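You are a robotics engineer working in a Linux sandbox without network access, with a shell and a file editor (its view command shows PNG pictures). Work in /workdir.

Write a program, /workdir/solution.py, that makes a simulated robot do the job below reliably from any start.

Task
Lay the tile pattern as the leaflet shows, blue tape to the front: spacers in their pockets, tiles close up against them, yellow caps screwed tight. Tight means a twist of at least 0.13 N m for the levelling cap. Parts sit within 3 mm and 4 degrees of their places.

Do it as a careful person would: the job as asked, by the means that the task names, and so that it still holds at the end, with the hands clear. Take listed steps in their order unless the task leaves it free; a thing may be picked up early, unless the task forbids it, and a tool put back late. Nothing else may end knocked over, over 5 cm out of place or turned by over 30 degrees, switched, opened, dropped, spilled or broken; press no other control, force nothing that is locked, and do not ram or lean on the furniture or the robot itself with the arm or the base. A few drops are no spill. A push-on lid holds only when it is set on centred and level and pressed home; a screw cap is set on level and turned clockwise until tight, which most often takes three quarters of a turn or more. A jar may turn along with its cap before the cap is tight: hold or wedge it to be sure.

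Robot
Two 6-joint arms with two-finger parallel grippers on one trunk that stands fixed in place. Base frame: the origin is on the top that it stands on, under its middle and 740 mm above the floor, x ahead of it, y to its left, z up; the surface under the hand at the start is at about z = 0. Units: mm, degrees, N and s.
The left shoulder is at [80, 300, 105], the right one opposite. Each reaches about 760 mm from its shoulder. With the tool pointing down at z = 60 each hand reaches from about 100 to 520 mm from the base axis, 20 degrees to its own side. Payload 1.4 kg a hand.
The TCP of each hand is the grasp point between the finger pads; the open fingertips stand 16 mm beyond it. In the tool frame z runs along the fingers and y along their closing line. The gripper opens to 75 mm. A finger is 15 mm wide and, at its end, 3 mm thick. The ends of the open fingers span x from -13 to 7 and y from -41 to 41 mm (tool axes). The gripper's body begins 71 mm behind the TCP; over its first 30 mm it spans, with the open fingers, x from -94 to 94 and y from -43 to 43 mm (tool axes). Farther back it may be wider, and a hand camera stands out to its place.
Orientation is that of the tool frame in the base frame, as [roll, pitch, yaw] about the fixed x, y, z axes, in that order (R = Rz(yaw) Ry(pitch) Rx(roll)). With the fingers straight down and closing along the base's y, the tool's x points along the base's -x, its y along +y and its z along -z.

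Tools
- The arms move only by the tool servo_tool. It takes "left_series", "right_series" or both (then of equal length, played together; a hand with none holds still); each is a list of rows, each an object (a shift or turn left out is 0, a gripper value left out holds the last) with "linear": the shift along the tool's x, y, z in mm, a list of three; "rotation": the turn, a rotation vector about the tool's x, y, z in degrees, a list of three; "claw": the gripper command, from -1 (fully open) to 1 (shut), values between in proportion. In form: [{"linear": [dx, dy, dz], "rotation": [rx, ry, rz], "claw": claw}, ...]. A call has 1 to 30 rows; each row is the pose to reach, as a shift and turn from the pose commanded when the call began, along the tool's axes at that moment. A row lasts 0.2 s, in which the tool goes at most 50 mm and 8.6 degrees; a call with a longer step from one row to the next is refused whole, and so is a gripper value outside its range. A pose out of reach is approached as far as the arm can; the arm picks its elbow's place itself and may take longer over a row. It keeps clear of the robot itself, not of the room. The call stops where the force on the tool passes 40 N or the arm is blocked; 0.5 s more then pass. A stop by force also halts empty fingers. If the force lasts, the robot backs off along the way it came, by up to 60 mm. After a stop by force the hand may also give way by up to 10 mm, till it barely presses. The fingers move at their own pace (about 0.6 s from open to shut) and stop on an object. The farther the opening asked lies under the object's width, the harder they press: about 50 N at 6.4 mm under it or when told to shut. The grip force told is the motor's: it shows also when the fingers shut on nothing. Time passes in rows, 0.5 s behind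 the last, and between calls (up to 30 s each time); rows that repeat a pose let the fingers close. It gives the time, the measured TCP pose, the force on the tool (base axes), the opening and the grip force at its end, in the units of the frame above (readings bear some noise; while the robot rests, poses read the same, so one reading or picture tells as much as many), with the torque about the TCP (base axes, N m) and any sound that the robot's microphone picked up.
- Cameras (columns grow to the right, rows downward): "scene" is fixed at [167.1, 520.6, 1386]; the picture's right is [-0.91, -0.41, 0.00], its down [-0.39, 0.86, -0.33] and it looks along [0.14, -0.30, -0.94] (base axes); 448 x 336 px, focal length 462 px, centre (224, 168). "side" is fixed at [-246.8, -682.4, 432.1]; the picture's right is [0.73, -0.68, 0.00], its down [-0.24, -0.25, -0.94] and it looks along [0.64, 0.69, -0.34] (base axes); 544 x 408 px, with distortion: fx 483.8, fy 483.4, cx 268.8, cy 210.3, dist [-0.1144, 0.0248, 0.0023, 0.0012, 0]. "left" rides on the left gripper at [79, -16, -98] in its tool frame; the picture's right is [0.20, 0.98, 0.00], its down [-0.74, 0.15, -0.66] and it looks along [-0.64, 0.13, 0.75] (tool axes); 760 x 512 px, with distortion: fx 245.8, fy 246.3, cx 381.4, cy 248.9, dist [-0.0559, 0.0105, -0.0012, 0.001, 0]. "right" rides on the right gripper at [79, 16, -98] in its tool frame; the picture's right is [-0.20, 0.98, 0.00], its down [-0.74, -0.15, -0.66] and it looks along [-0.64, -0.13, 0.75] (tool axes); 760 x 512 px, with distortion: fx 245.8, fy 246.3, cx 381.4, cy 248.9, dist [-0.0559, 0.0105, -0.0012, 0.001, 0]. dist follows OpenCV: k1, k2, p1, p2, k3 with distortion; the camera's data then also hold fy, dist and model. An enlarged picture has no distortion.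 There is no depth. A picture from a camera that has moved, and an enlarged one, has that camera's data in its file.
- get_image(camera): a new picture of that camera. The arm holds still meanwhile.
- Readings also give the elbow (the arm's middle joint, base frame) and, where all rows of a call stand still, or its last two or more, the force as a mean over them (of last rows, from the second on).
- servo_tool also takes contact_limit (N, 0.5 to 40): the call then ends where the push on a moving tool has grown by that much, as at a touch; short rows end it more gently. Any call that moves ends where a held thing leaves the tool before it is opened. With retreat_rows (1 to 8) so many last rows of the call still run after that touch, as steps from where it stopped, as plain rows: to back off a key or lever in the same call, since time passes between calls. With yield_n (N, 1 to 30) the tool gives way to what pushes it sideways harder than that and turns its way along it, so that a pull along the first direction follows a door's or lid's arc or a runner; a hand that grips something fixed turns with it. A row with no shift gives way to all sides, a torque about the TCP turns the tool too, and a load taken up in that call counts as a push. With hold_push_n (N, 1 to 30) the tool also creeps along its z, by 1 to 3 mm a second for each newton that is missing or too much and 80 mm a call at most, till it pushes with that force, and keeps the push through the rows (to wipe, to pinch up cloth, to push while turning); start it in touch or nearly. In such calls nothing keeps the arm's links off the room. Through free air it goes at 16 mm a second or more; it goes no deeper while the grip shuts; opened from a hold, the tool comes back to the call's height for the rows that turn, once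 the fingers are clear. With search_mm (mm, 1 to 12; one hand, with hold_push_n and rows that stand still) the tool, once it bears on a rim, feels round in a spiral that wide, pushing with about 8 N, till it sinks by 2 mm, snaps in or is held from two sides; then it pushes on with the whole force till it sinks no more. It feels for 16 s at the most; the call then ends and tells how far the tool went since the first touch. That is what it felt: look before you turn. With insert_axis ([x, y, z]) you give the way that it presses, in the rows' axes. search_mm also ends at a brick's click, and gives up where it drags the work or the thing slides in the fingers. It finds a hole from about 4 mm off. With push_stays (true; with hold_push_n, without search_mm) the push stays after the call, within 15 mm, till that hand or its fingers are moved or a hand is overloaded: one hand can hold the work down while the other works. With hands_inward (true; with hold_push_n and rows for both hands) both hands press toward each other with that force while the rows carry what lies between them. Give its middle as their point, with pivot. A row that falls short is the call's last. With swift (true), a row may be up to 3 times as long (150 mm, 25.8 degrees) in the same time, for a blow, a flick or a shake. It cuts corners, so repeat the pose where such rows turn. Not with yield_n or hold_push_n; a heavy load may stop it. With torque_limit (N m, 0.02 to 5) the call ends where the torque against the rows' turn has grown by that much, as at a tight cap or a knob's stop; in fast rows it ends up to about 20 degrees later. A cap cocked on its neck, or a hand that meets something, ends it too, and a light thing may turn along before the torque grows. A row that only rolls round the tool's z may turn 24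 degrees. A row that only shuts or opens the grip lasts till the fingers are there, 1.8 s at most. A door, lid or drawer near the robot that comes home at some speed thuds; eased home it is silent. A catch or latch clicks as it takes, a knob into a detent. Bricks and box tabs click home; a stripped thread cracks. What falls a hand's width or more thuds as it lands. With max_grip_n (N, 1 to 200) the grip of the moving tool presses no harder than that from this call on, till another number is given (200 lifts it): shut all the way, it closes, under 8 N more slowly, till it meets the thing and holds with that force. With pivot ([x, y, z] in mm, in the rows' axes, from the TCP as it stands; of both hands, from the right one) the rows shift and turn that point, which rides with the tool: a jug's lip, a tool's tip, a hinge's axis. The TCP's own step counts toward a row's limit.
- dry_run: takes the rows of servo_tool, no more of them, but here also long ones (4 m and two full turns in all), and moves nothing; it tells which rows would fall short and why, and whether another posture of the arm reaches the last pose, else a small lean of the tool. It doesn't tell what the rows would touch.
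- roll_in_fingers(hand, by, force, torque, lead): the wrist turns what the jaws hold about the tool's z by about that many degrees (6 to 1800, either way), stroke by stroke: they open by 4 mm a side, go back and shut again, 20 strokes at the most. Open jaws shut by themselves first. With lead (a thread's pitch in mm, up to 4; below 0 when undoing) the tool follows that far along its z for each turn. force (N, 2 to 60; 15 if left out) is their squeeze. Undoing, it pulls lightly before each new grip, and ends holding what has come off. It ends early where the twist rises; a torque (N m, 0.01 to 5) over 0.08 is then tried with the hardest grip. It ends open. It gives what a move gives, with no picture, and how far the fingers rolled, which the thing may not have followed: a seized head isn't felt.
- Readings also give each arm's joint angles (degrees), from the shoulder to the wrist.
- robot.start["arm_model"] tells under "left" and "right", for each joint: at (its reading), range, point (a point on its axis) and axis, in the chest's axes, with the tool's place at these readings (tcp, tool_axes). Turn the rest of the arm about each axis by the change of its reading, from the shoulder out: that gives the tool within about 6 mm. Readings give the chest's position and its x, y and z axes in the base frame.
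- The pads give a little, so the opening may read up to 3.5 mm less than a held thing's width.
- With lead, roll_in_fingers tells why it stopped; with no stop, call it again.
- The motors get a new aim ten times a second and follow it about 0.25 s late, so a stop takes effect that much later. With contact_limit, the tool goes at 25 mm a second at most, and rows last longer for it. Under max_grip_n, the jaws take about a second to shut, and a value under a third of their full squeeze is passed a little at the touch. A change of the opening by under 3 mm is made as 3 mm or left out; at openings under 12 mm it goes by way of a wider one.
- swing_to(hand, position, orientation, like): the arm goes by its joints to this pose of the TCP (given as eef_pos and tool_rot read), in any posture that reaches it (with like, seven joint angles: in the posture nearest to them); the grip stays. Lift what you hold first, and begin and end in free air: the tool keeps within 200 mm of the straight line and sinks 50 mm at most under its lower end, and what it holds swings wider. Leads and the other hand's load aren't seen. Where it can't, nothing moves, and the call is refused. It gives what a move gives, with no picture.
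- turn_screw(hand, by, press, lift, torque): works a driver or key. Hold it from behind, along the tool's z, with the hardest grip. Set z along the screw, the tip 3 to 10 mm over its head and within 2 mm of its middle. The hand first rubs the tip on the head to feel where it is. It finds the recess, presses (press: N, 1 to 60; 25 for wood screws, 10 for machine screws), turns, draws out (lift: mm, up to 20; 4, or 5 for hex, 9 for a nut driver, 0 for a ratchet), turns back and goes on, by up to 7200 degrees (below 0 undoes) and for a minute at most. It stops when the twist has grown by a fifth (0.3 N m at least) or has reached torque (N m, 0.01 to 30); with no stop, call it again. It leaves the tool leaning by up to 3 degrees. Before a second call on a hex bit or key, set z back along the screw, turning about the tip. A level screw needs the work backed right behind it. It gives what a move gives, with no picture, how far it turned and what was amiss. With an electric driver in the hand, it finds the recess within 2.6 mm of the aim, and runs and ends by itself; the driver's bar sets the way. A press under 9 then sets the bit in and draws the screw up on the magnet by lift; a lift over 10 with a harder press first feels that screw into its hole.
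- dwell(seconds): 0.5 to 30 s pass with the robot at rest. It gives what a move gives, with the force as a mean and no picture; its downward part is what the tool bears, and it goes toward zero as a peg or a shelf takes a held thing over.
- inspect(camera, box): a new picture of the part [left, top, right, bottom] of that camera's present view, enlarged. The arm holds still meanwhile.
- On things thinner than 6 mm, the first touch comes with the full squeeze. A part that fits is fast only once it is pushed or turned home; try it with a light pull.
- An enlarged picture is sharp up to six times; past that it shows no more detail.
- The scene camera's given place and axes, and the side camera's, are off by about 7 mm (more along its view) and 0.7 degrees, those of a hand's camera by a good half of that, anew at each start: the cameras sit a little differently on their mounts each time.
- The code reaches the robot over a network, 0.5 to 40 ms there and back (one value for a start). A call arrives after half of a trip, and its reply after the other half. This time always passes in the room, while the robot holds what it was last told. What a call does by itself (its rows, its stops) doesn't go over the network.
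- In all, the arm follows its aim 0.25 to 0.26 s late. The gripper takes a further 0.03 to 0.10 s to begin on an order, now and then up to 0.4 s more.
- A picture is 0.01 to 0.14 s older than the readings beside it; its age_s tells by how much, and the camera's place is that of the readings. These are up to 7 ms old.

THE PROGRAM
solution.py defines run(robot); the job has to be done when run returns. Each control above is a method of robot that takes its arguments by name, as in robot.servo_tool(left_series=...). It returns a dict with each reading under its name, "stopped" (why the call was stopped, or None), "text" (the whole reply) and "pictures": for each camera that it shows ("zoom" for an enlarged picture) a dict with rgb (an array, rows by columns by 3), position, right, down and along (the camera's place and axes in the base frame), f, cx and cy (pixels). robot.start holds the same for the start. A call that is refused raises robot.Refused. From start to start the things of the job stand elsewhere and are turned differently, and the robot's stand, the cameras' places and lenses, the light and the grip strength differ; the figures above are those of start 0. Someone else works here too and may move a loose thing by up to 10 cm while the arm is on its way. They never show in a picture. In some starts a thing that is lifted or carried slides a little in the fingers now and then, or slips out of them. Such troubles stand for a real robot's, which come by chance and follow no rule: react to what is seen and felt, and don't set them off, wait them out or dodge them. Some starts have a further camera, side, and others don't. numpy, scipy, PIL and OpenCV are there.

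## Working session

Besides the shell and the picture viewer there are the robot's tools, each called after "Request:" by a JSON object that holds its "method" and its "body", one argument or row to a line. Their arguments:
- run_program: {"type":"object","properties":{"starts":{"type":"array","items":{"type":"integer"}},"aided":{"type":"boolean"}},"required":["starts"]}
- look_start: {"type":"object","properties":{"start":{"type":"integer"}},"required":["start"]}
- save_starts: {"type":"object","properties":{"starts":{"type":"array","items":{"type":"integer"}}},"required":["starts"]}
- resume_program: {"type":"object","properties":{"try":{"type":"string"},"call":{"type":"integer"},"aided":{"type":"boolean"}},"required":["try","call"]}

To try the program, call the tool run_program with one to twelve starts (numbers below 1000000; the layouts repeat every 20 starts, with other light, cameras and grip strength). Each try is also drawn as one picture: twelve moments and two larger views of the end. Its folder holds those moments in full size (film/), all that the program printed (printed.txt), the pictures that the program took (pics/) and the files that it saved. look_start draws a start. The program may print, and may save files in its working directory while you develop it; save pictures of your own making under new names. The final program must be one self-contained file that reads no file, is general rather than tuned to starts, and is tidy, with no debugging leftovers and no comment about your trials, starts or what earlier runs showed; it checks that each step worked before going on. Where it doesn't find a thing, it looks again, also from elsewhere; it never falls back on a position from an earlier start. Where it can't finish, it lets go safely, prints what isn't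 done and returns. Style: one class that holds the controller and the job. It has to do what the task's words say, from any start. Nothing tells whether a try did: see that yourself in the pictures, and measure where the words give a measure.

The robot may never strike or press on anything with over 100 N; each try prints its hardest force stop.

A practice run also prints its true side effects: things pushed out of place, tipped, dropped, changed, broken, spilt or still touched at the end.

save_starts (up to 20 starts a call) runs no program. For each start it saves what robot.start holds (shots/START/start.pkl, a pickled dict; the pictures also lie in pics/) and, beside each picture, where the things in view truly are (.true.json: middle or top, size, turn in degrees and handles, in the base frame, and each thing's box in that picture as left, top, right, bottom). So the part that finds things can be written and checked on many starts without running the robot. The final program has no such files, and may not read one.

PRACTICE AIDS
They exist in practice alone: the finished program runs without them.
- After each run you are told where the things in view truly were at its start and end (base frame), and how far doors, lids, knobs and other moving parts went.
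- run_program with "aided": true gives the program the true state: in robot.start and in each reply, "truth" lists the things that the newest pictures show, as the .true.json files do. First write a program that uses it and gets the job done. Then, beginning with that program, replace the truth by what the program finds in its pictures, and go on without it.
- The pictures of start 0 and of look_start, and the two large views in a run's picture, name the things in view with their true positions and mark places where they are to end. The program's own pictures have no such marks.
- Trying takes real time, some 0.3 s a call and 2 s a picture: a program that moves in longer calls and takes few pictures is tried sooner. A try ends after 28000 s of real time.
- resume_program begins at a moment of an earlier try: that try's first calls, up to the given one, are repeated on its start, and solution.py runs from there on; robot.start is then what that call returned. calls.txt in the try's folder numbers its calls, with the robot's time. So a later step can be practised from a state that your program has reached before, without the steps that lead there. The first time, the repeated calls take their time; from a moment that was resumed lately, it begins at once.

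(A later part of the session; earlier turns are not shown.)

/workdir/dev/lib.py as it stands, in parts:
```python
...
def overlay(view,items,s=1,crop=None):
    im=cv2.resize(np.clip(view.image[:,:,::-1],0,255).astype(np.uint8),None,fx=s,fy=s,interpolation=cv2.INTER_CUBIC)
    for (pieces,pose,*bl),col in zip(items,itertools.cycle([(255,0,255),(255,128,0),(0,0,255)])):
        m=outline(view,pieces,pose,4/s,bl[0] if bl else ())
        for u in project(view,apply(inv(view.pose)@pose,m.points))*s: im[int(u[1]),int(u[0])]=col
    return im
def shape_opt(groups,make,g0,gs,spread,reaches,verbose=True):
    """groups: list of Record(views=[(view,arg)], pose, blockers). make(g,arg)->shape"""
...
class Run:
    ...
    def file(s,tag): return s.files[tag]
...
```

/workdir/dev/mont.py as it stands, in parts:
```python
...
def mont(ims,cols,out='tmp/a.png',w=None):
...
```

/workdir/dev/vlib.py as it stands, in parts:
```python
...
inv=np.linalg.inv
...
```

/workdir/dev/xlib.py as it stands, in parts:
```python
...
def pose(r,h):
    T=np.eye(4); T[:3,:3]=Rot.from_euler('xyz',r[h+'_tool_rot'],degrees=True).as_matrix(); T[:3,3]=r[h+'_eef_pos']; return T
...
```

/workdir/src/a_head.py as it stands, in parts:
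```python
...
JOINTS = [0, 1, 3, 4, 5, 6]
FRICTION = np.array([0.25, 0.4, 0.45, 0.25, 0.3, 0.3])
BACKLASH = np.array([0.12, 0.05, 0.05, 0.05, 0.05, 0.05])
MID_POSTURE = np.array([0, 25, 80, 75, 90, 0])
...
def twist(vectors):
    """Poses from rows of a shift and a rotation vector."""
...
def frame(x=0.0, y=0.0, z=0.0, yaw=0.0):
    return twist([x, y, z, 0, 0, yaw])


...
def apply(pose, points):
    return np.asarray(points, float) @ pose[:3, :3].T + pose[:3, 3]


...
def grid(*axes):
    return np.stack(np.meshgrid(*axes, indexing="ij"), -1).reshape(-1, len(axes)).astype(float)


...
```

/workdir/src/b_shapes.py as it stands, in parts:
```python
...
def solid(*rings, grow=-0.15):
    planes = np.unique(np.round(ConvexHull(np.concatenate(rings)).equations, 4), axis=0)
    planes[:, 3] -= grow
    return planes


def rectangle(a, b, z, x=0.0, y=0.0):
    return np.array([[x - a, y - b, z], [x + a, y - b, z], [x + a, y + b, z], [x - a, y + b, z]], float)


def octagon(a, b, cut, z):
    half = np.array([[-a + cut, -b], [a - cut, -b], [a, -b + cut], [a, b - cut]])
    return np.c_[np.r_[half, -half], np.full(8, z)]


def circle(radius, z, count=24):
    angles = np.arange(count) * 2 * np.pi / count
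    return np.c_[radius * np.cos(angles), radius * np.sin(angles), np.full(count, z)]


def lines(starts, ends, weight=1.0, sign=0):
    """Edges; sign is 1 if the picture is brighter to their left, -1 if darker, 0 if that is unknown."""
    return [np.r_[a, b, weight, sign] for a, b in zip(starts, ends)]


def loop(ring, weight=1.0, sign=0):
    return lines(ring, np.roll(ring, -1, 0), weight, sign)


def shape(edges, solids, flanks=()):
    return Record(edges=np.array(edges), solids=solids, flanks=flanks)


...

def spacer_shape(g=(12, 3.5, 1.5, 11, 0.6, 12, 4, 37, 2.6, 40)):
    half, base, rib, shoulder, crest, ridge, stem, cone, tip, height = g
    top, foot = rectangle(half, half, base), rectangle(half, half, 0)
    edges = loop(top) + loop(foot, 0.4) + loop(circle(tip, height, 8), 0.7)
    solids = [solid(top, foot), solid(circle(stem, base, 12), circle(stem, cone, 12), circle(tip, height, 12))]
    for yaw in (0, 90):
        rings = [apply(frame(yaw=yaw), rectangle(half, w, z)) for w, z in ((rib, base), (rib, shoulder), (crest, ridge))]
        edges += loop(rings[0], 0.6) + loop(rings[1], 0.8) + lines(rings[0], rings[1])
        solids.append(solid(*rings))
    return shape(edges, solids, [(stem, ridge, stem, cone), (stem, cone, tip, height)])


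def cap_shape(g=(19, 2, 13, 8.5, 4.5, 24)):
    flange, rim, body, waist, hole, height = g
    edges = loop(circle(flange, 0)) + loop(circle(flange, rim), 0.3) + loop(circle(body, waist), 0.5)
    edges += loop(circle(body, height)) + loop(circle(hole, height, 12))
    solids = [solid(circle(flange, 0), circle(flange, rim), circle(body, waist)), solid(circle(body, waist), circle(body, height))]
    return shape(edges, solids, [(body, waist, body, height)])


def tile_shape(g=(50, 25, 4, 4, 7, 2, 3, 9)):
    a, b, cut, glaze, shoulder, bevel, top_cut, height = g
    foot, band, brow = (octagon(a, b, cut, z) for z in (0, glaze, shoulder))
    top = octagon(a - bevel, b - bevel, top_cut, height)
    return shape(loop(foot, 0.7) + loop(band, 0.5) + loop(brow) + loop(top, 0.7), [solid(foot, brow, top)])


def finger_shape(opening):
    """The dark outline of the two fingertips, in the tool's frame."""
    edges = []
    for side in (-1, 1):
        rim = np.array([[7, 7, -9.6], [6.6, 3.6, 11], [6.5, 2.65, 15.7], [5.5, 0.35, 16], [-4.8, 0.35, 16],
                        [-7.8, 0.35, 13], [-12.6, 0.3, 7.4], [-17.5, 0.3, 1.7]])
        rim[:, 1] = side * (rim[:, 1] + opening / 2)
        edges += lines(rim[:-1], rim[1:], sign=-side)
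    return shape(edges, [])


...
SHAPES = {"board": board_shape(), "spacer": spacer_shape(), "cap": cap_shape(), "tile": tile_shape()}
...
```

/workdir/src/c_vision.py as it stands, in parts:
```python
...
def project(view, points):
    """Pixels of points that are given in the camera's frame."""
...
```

View /workdir/tmp/a.png

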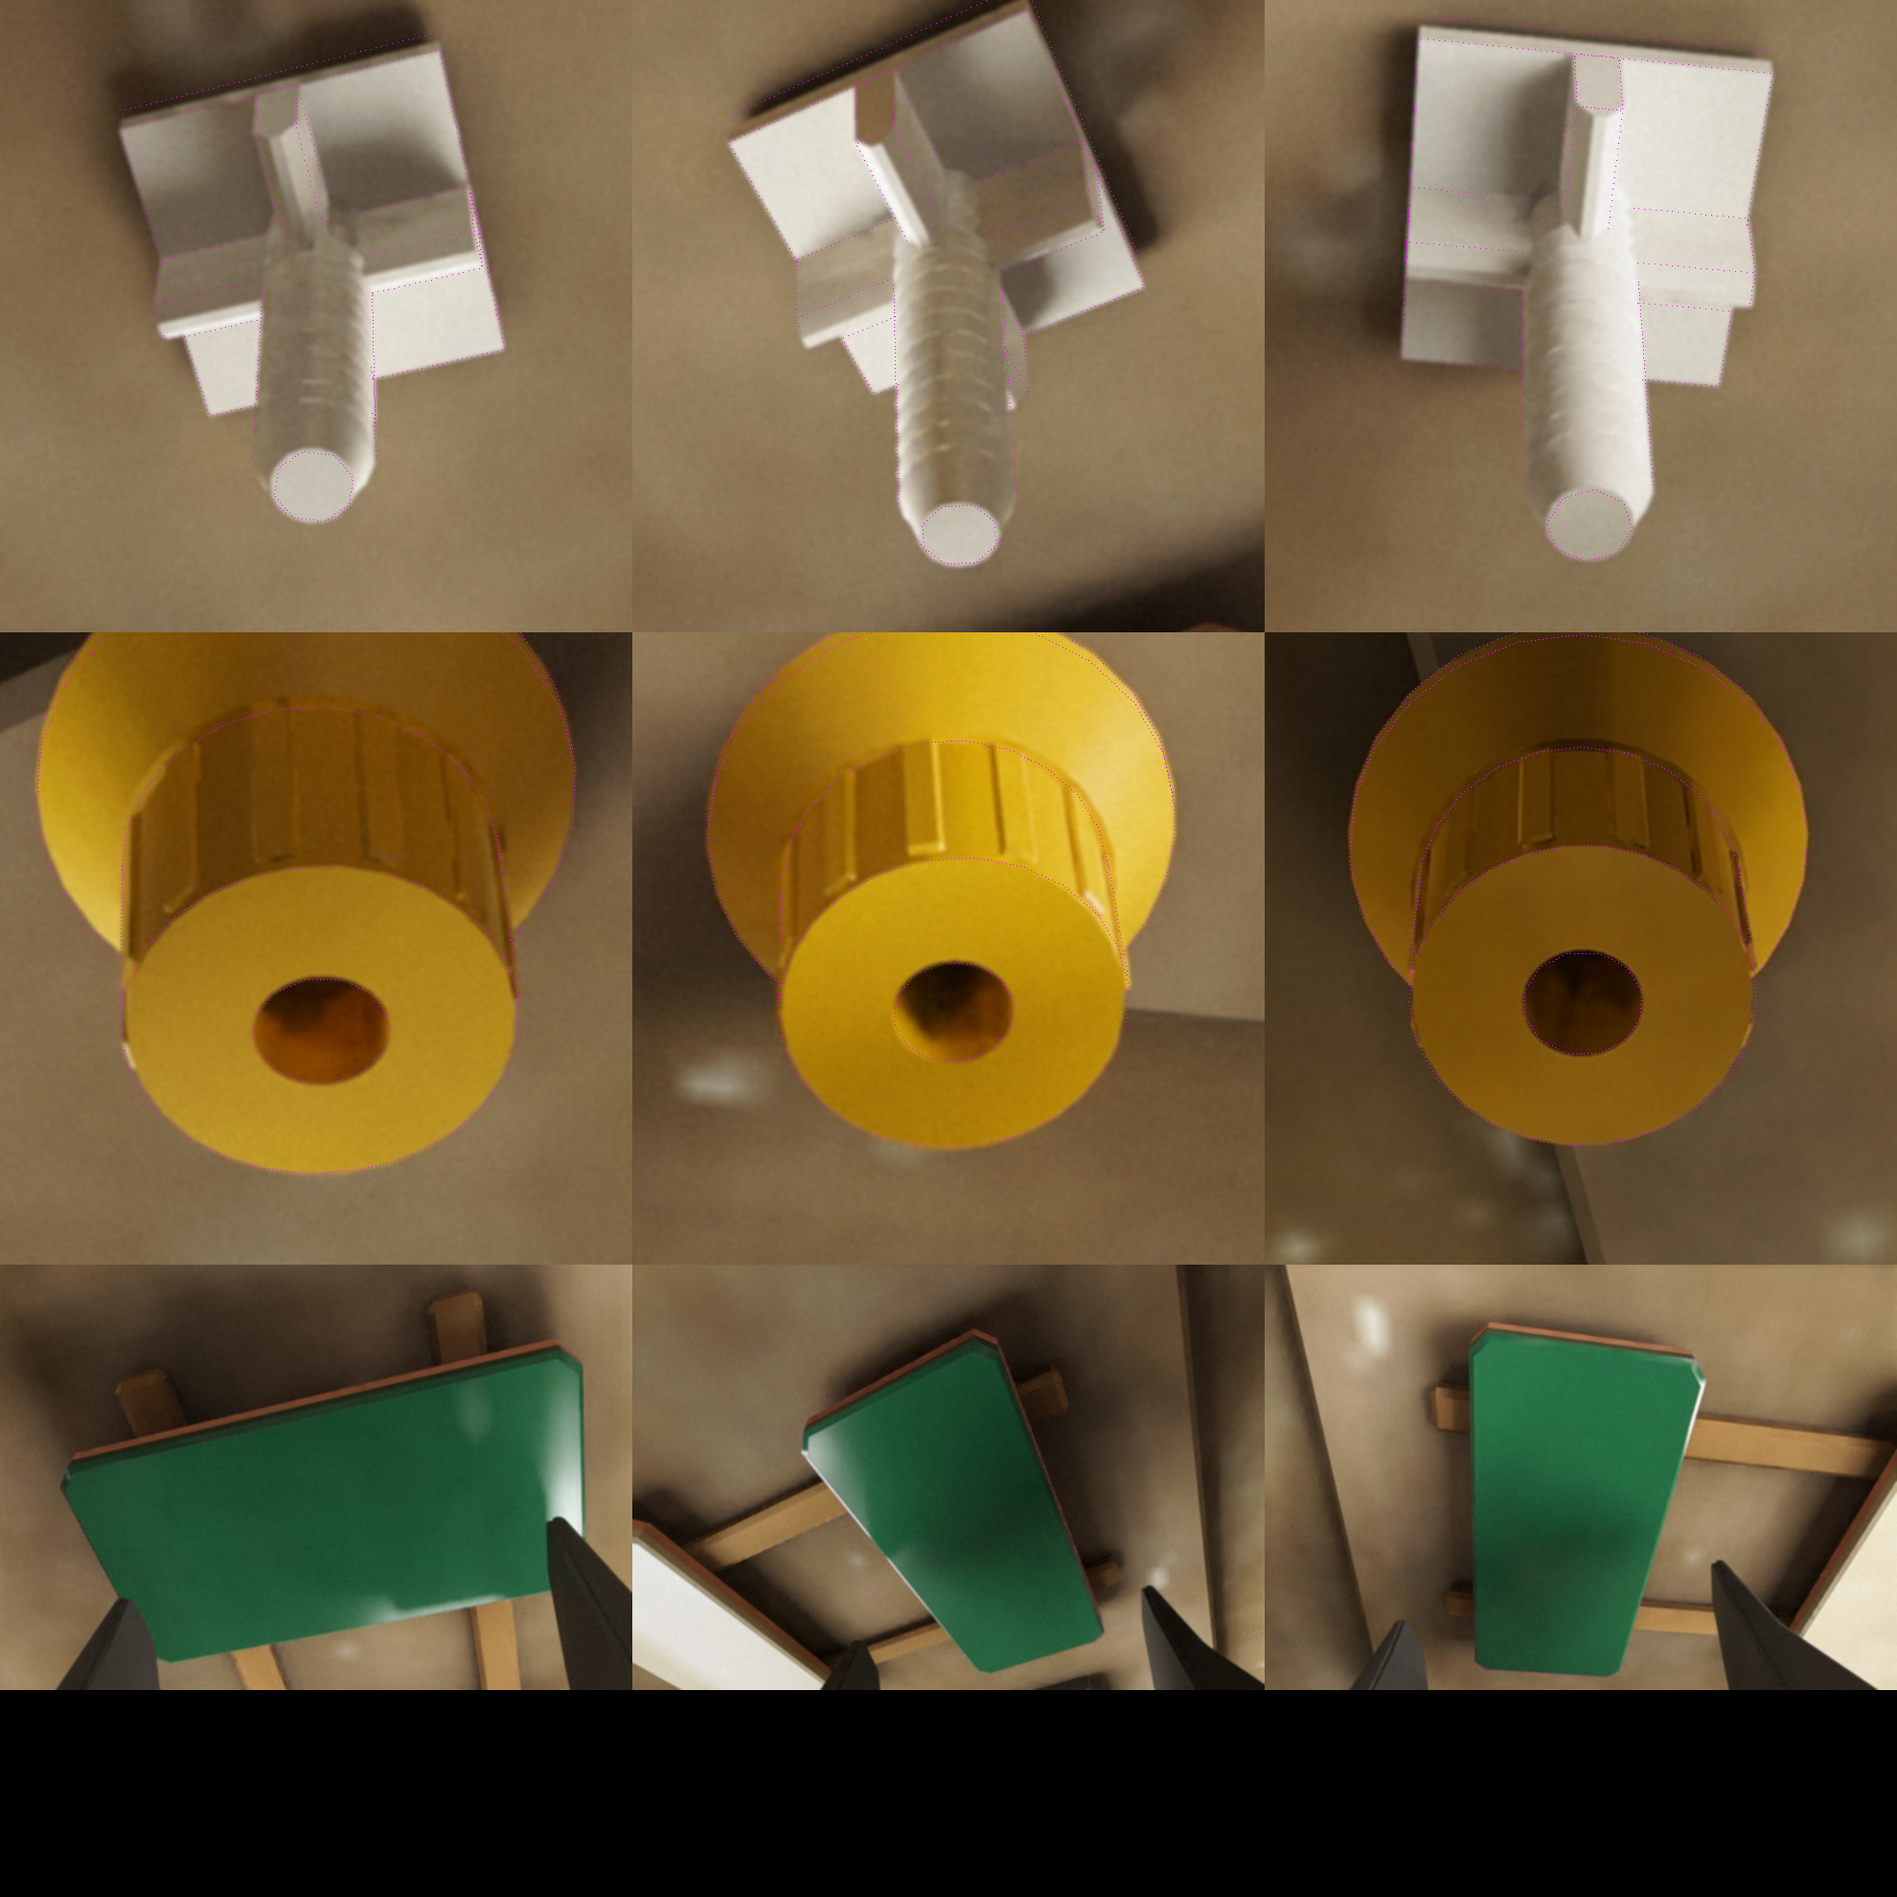

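```bash
cd /workdir; cp dev/t.py dev/sh1.py; cat > dev/t.py <<'EOF'
from lib import *
from sh1 import groups
def spacer2(g,arg=None):
    half, base, rib, shoulder, crest, ridge, stem, cone, tip, height, low, foot_half = g
    top, foot = rectangle(half, half, base), rectangle(foot_half, foot_half, low)
    edges = loop(top) + loop(foot, 0.4) + loop(circle(tip, height, 12), 0.7)
    solids = [solid(top, foot), solid(circle(stem, base, 12), circle(stem, cone, 12), circle(tip, height, 12))]
    for yaw in (0, 90):
        rings = [apply(frame(yaw=yaw), rectangle(half, w, z)) for w, z in ((rib, base), (rib, shoulder), (crest, ridge))]
        edges += loop(rings[0], 0.6) + loop(rings[1], 0.8) + lines(rings[0], rings[1])+ loop(rings[2], 0.8)
        solids.append(solid(*rings))
    return shape(edges, solids, [(stem, ridge, stem, cone), (stem, cone, tip, height)])
G=groups('spacer')
g,o=shape_opt(G,spacer2,(12,4,1.7,11,.4,12.2,4,37,2.6,40,1.5,12),(0,1,.5,1,.5,1,.5,1,.5,0,1,.001),[3,3,3,1,1,2],[.8,.6,.5,.4,.3,.3,.25])
ims=[]
for q in G[3:9]:
    v=q.views[0][0]; P=q.pose@twist(q.off); im=overlay(v,[([(spacer2(g),np.eye(4))],P)],2); c=project(v,apply(inv(v.pose)@P,[[0,0,16]]))[0]*2; x,y=int(c[0]),int(c[1]); ims.append(im[max(y-330,0):y+330,max(x-330,0):x+330])
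mont(ims,3,w=660)
print([round((q.off0+q.off)[2],1) for q in G])
G=groups('cap')
g,o=shape_opt(G,lambda g,a:cap_shape(g),(19,2,13,8.5,4.5,24),(0,1,.5,1,.5,0),[3,3,3,1,1,.01],[.8,.6,.5,.4,.3,.3,.25])
print([round((q.off0+q.off)[2],1) for q in G])
G=groups('tile')
g,o=shape_opt(G,lambda g,a:tile_shape(g),(50,25,4,4,7,2,3,9),(0,.3,1,1,1,1,1,0),[3,3,3,1,1,2],[1.2,.8,.6,.5,.4,.3,.3,.25])
print([round((q.off0+q.off)[2],1) for q in G])
ims=[]
for q in G[3:9]:
    v=q.views[0][0]; P=q.pose@twist(q.off); im=overlay(v,[([(tile_shape(g),np.eye(4))],P)],3); 
    C=apply(inv(v.pose)@P,grid([-48,48],[-23,23],[5])); c=project(v,C[norm(C,axis=1).argmin()][None])[0]*3; x,y=int(c[0]),int(c[1]); ims.append(im[max(y-200,0):max(y-200,0)+400,max(x-250,0):max(x-250,0)+500])
mont(ims,3,w=660,out='tmp/b.png')
EOF
time python3 dev/t.py
```

```text
g [12.    3.92  1.62 10.7   0.43 12.44  3.93 36.09  2.75 40.    2.1  12.  ] q 0.74 rms px 0.39 
 sd [0.04 0.   0.04 0.   0.03 0.   0.07 0.01 0.05 0.  ]
[np.float64(1.1), np.float64(0.8), np.float64(0.8), np.float64(0.6), np.float64(0.7), np.float64(0.7), np.float64(1.7), np.float64(1.7), np.float64(2.4), np.float64(-0.2), np.float64(-0.6), np.float64(-0.2), np.float64(1.6), np.float64(1.8), np.float64(1.8), np.float64(2.5), np.float64(2.3), np.float64(2.6), np.float64(2.5), np.float64(2.4), np.float64(2.3)]
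g [19.    0.   12.49  7.79  4.5  24.  ] q 0.78 rms px 0.50 
 sd [0.01 0.   0.02 0.  ]
[np.float64(2.0), np.float64(1.8), np.float64(0.6), np.float64(0.5), np.float64(0.5), np.float64(3.3), np.float64(3.2), np.float64(3.2), np.float64(-0.2), np.float64(-0.6), np.float64(-0.2), np.float64(2.8), np.float64(2.4), np.float64(3.2), np.float64(3.6), np.float64(2.3), np.float64(2.5), np.float64(2.7)]
g [50.   24.99  3.63  3.21  6.37  1.37  2.68  9.  ] q 0.67 rms px 0.52 
 sd [0.01 0.01 0.02 0.02 0.01 0.02]
[np.float64(1.1), np.float64(0.4), np.float64(0.8), np.float64(1.5), np.float64(1.0), np.float64(-0.2), np.float64(2.5), np.float64(2.5), np.float64(2.0), np.float64(0.3), np.float64(1.1), np.float64(0.2), np.float64(1.3), np.float64(2.1), np.float64(1.4), np.float64(1.0), np.float64(1.6), np.float64(2.2), np.float64(2.3), np.float64(2.3), np.float64(2.6)]
real	0m23.437s
user	0m27.405s
sys	0m0.438s
```

View /workdir/tmp/b.png

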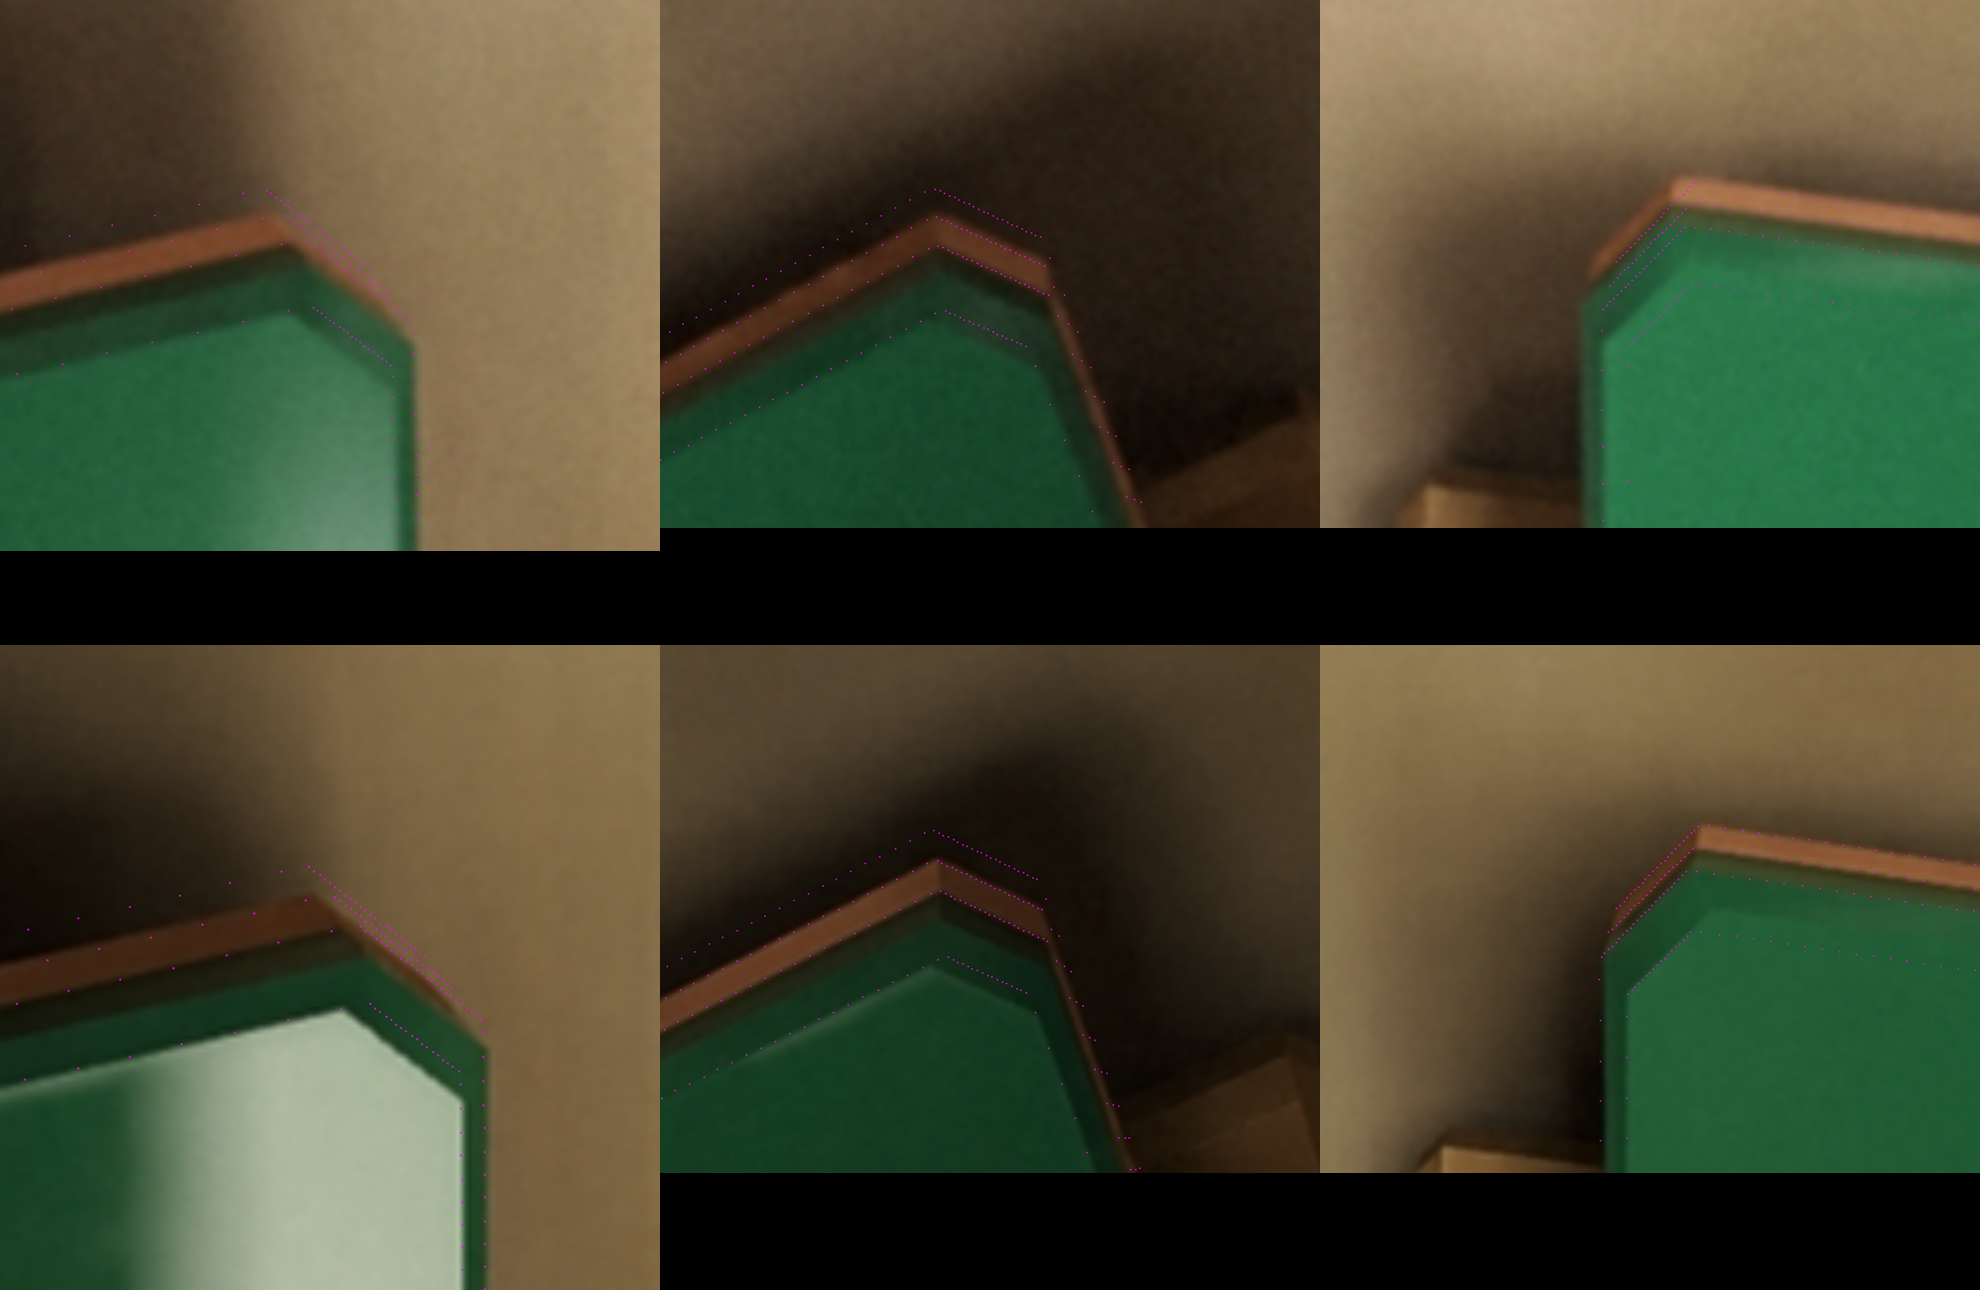

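View /workdir/tmp/a.png

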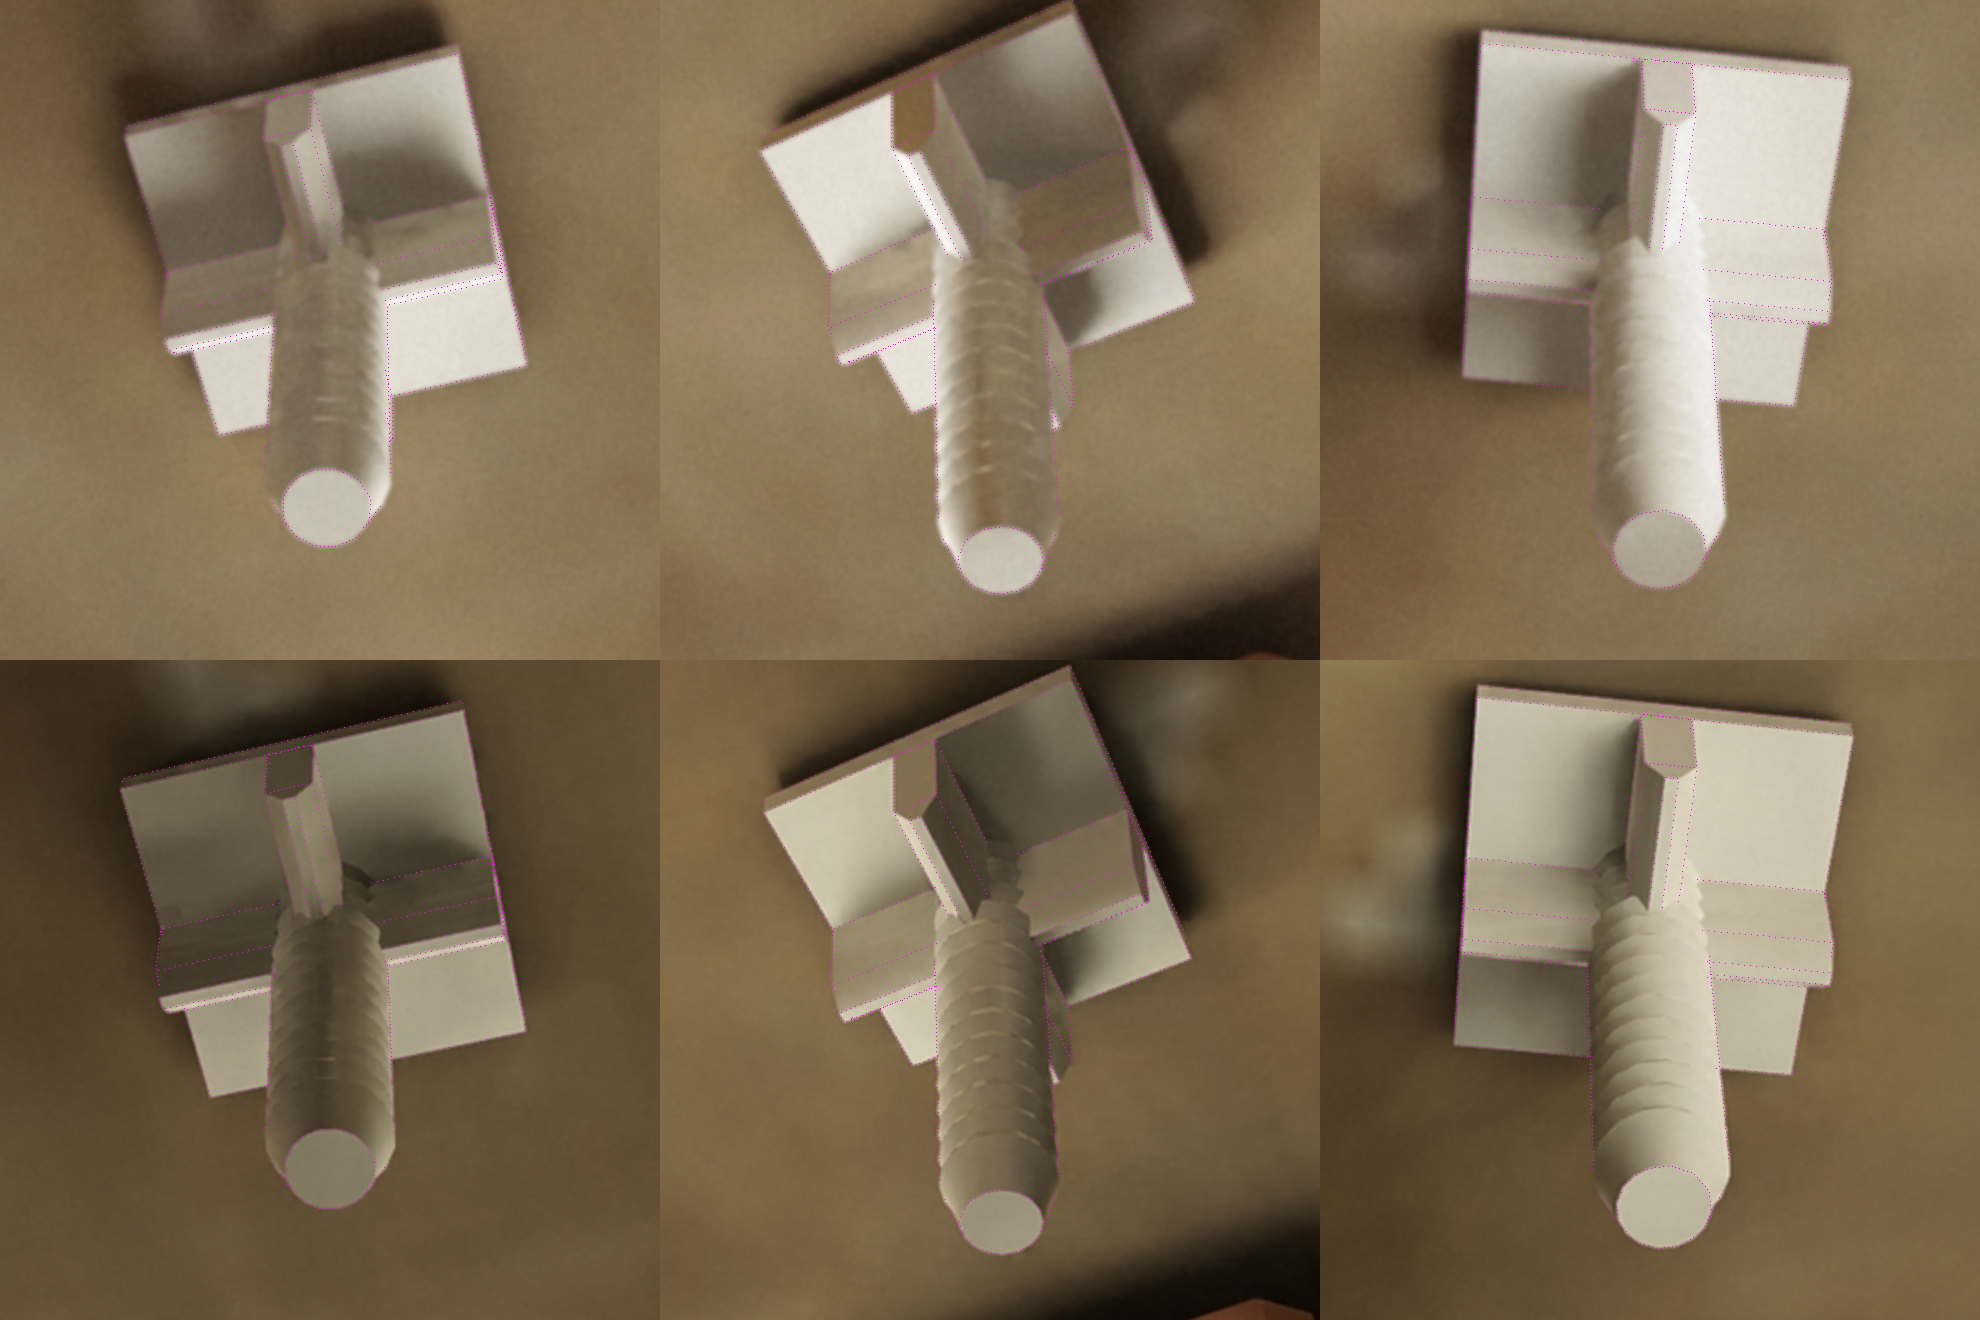

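```bash
cd /workdir; cat > dev/t.py <<'EOF'
from lib import *
from sh1 import groups
def tile2(g,arg=None):
    a, b, cut, glaze, shoulder, bevel, top_cut, height, low = g
    foot, band, brow = (octagon(a, b, cut, z) for z in (low, glaze, shoulder))
    top = octagon(a - bevel, b - bevel, top_cut, height)
    return shape(loop(foot, 0.7) + loop(band, 0.5) + loop(brow) + loop(top, 0.7), [solid(foot, brow, top)])
g0=(50,25,3.6,5,7.5,1.4,2.7,9,2)
SHAPES['tile']=tile2(g0)
G=groups('tile')
g,o=shape_opt(G,tile2,g0,(0,.3,1,1,1,1,1,0,1),[3,3,3,1,1,2],[.8,.6,.5,.4,.3,.3,.25])
print([round(float((q.off0+q.off)[2]),1) for q in G])
ims=[]
for q in G[3:9]:
    v=q.views[0][0]; P=q.pose@twist(q.off); im=overlay(v,[([(tile2(g),np.eye(4))],P)],3); 
    C=apply(inv(v.pose)@P,grid([-48,48],[-23,23],[5])); c=project(v,C[norm(C,axis=1).argmin()][None])[0]*3; x,y=int(c[0]),int(c[1]); ims.append(im[max(y-150,0):max(y-150,0)+300,max(x-250,0):max(x-250,0)+500])
mont(ims,3,w=560,out='tmp/b.png')
def cap2(g,arg=None):
    flange, rim, body, waist, hole, height, ribr, low = g
    edges = loop(circle(flange, low)) + loop(circle(body, waist), 0.5)
    edges += loop(circle(body, height)) + loop(circle(hole, height, 24))
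    solids = [solid(circle(flange, low), circle(flange, rim), circle(body, waist)), solid(circle(body, waist), circle(body, height))]
    return shape(edges, solids, [(ribr, waist, ribr, height-1)])
G=groups('cap')
g,o=shape_opt(G,cap2,(19,1,12.7,8,4.5,24,13,0),(0,0,.5,1,.5,0,.5,1),[3,3,3,1,1,.01],[.8,.6,.5,.4,.3,.3,.25])
print([round(float((q.off0+q.off)[2]),1) for q in G])
EOF
time python3 dev/t.py
```

```text
g [50.   25.    3.52  4.8   7.68  0.94  3.58  9.    1.22] q 0.75 rms px 0.44 
 sd [0.01 0.01 0.02 0.01 0.   0.02 0.02]
[0.1, -0.3, -0.5, 0.1, 0.0, 0.2, 1.0, 1.6, 0.8, -0.8, -0.6, -1.1, 0.2, 0.8, 0.1, 0.8, 0.5, 1.0, 1.2, 1.5, 1.4]
g [19.    1.   12.53  7.96  4.43 24.   12.83  0.09] q 0.75 rms px 0.49 
 sd [0.01 0.03 0.01 0.01 0.03]
[1.8, 1.7, 0.4, 0.5, 0.2, 3.1, 3.2, 3.0, -0.4, -0.7, -0.3, 2.6, 2.3, 3.0, 3.4, 2.0, 2.4, 2.6]
real	0m14.514s
user	0m18.471s
sys	0m0.431s
```

View /workdir/tmp/b.png

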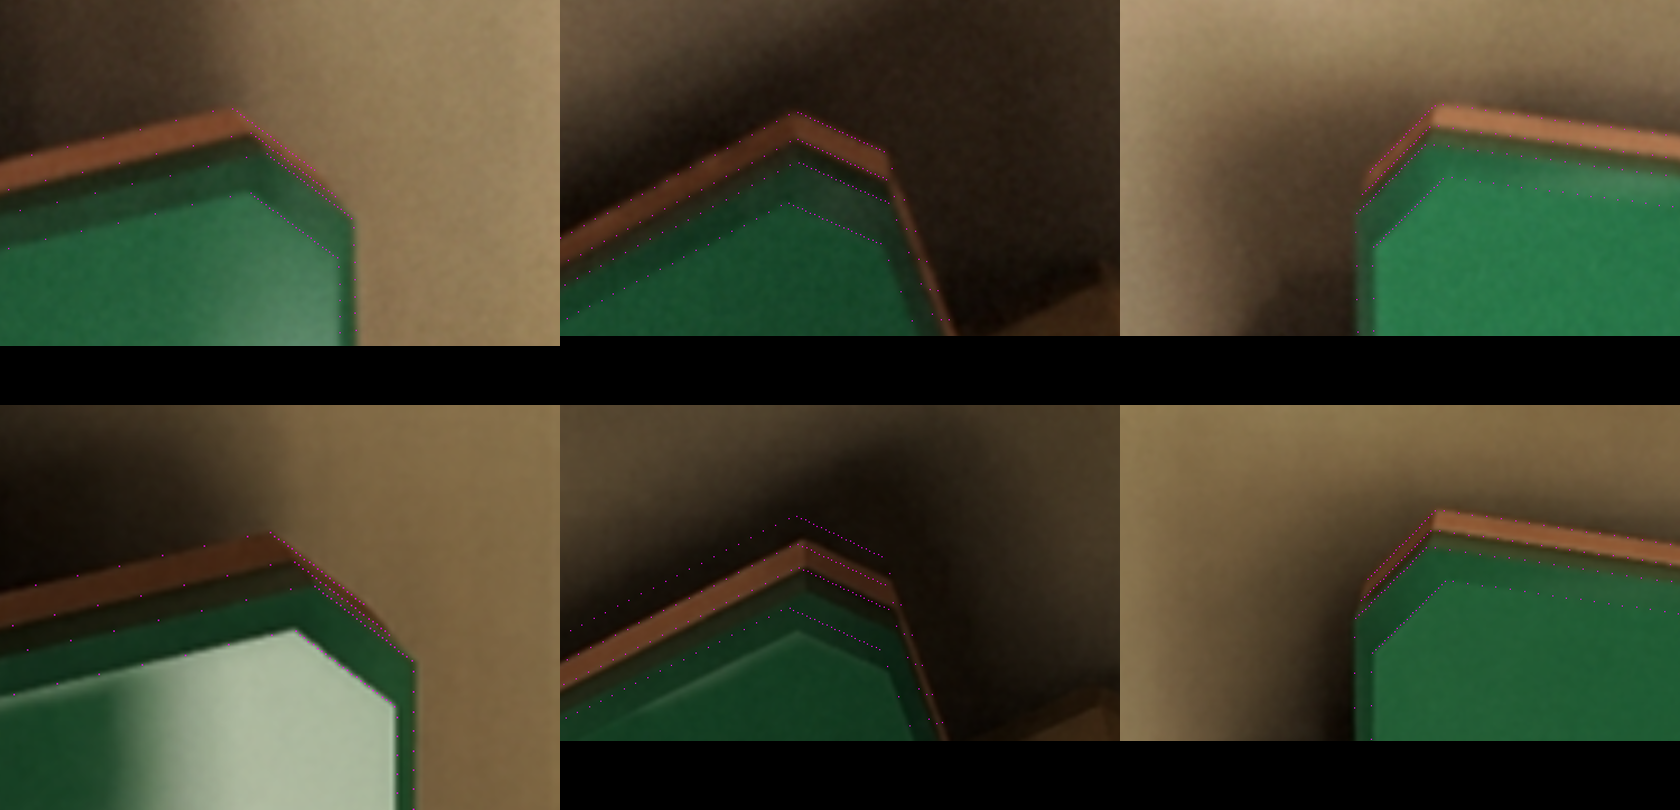

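```bash
cd /workdir; python3 - <<'EOF'
import re
s=open('src/b_shapes.py').read()
a=s.index('def spacer_shape'); b=s.index('def finger_shape')
s=s[:a]+'''def spacer_shape():
    top, foot = rectangle(12, 12, 3.9), rectangle(12, 12, 2.1)
    edges = loop(top) + loop(foot, 0.4) + loop(circle(2.75, 40, 12), 0.7)
    solids = [solid(top, foot), solid(circle(3.95, 3.9, 12), circle(3.95, 36.1, 12), circle(2.75, 40, 12))]
    for yaw in (0, 90):
        root, shoulder, crest = (apply(frame(yaw=yaw), rectangle(12, w, z)) for w, z in ((1.6, 3.9), (1.6, 10.7), (0.45, 12.45)))
        edges += loop(root, 0.6) + loop(shoulder, 0.6) + loop(crest, 0.6) + lines(root, shoulder)
        solids.append(solid(root, shoulder, crest))
    return shape(edges, solids, [(3.95, 12.5, 3.95, 36.1), (3.95, 36.1, 2.75, 40)])


def cap_shape():
    flange, waist, top = circle(19, 0), circle(12.55, 8), circle(12.55, 24)
    edges = loop(flange) + loop(waist, 0.5) + loop(top) + loop(circle(4.45, 24, 16))
    return shape(edges, [solid(flange, circle(19, 1), waist), solid(waist, top)], [(12.8, 8, 12.8, 23)])


def tile_shape():
    foot, glaze, brow = (octagon(50, 25, 3.5, z) for z in (1.2, 4.8, 7.7))
    top = octagon(49.05, 24.05, 3.5, 9)
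    return shape(loop(foot) + loop(glaze, 0.7) + loop(brow, 0.7) + loop(top, 0.7), [solid(foot, brow, top)])


'''+s[b:]
open('src/b_shapes.py','w').write(s)
s=open('src/a_head.py').read()
s=s.replace('FRICTION = np.array([0.25, 0.4, 0.45, 0.25, 0.3, 0.3])','FRICTION = np.array([0.15, 0.43, 0.25, 0.28, 0.28, 0.25])').replace('BACKLASH = np.array([0.12, 0.05, 0.05, 0.05, 0.05, 0.05])','BACKLASH = np.array([0.13, 0.05, 0.02, 0.02, 0.05, 0.04])')
open('src/a_head.py','w').write(s)
EOF
cat > dev/t.py <<'EOF'
from lib import *
ims=[]
for s in (1,5,9):
    R=Run(f'008_start{s}')
    L=[t for t,e in R.views.items() if e['note']=='survey']; print(s,len(L))
    for t in L[0:2]+L[-3:-1]: ims.append(cv2.imread(R.file(t)))
mont(ims,4,w=490)
print(R.D['start']['truth'][:3])
EOF
python3 dev/t.py
```

```text
1 8
5 8
9 8
[{'name': 'backer board', 'centre': [320.0, -60.0, 23.0], 'size': [336.0, 230.0, 22.0], 'yaw': -90.0, 'tilt': 0, 'foot_top_z': [12.0, 34.0]}, {'name': 'glazed tile', 'centre': [320.0, 325.0, 23.0], 'size': [100.0, 50.0, 9.0], 'yaw': -90.0, 'tilt': 0, 'foot_top_z': [18.0, 27.0]}, {'name': 'glazed tile', 'centre': [215.0, 195.0, 23.0], 'size': [100.0, 50.0, 9.0], 'yaw': -90.0, 'tilt': 0, 'foot_top_z': [18.0, 27.0]}]
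```

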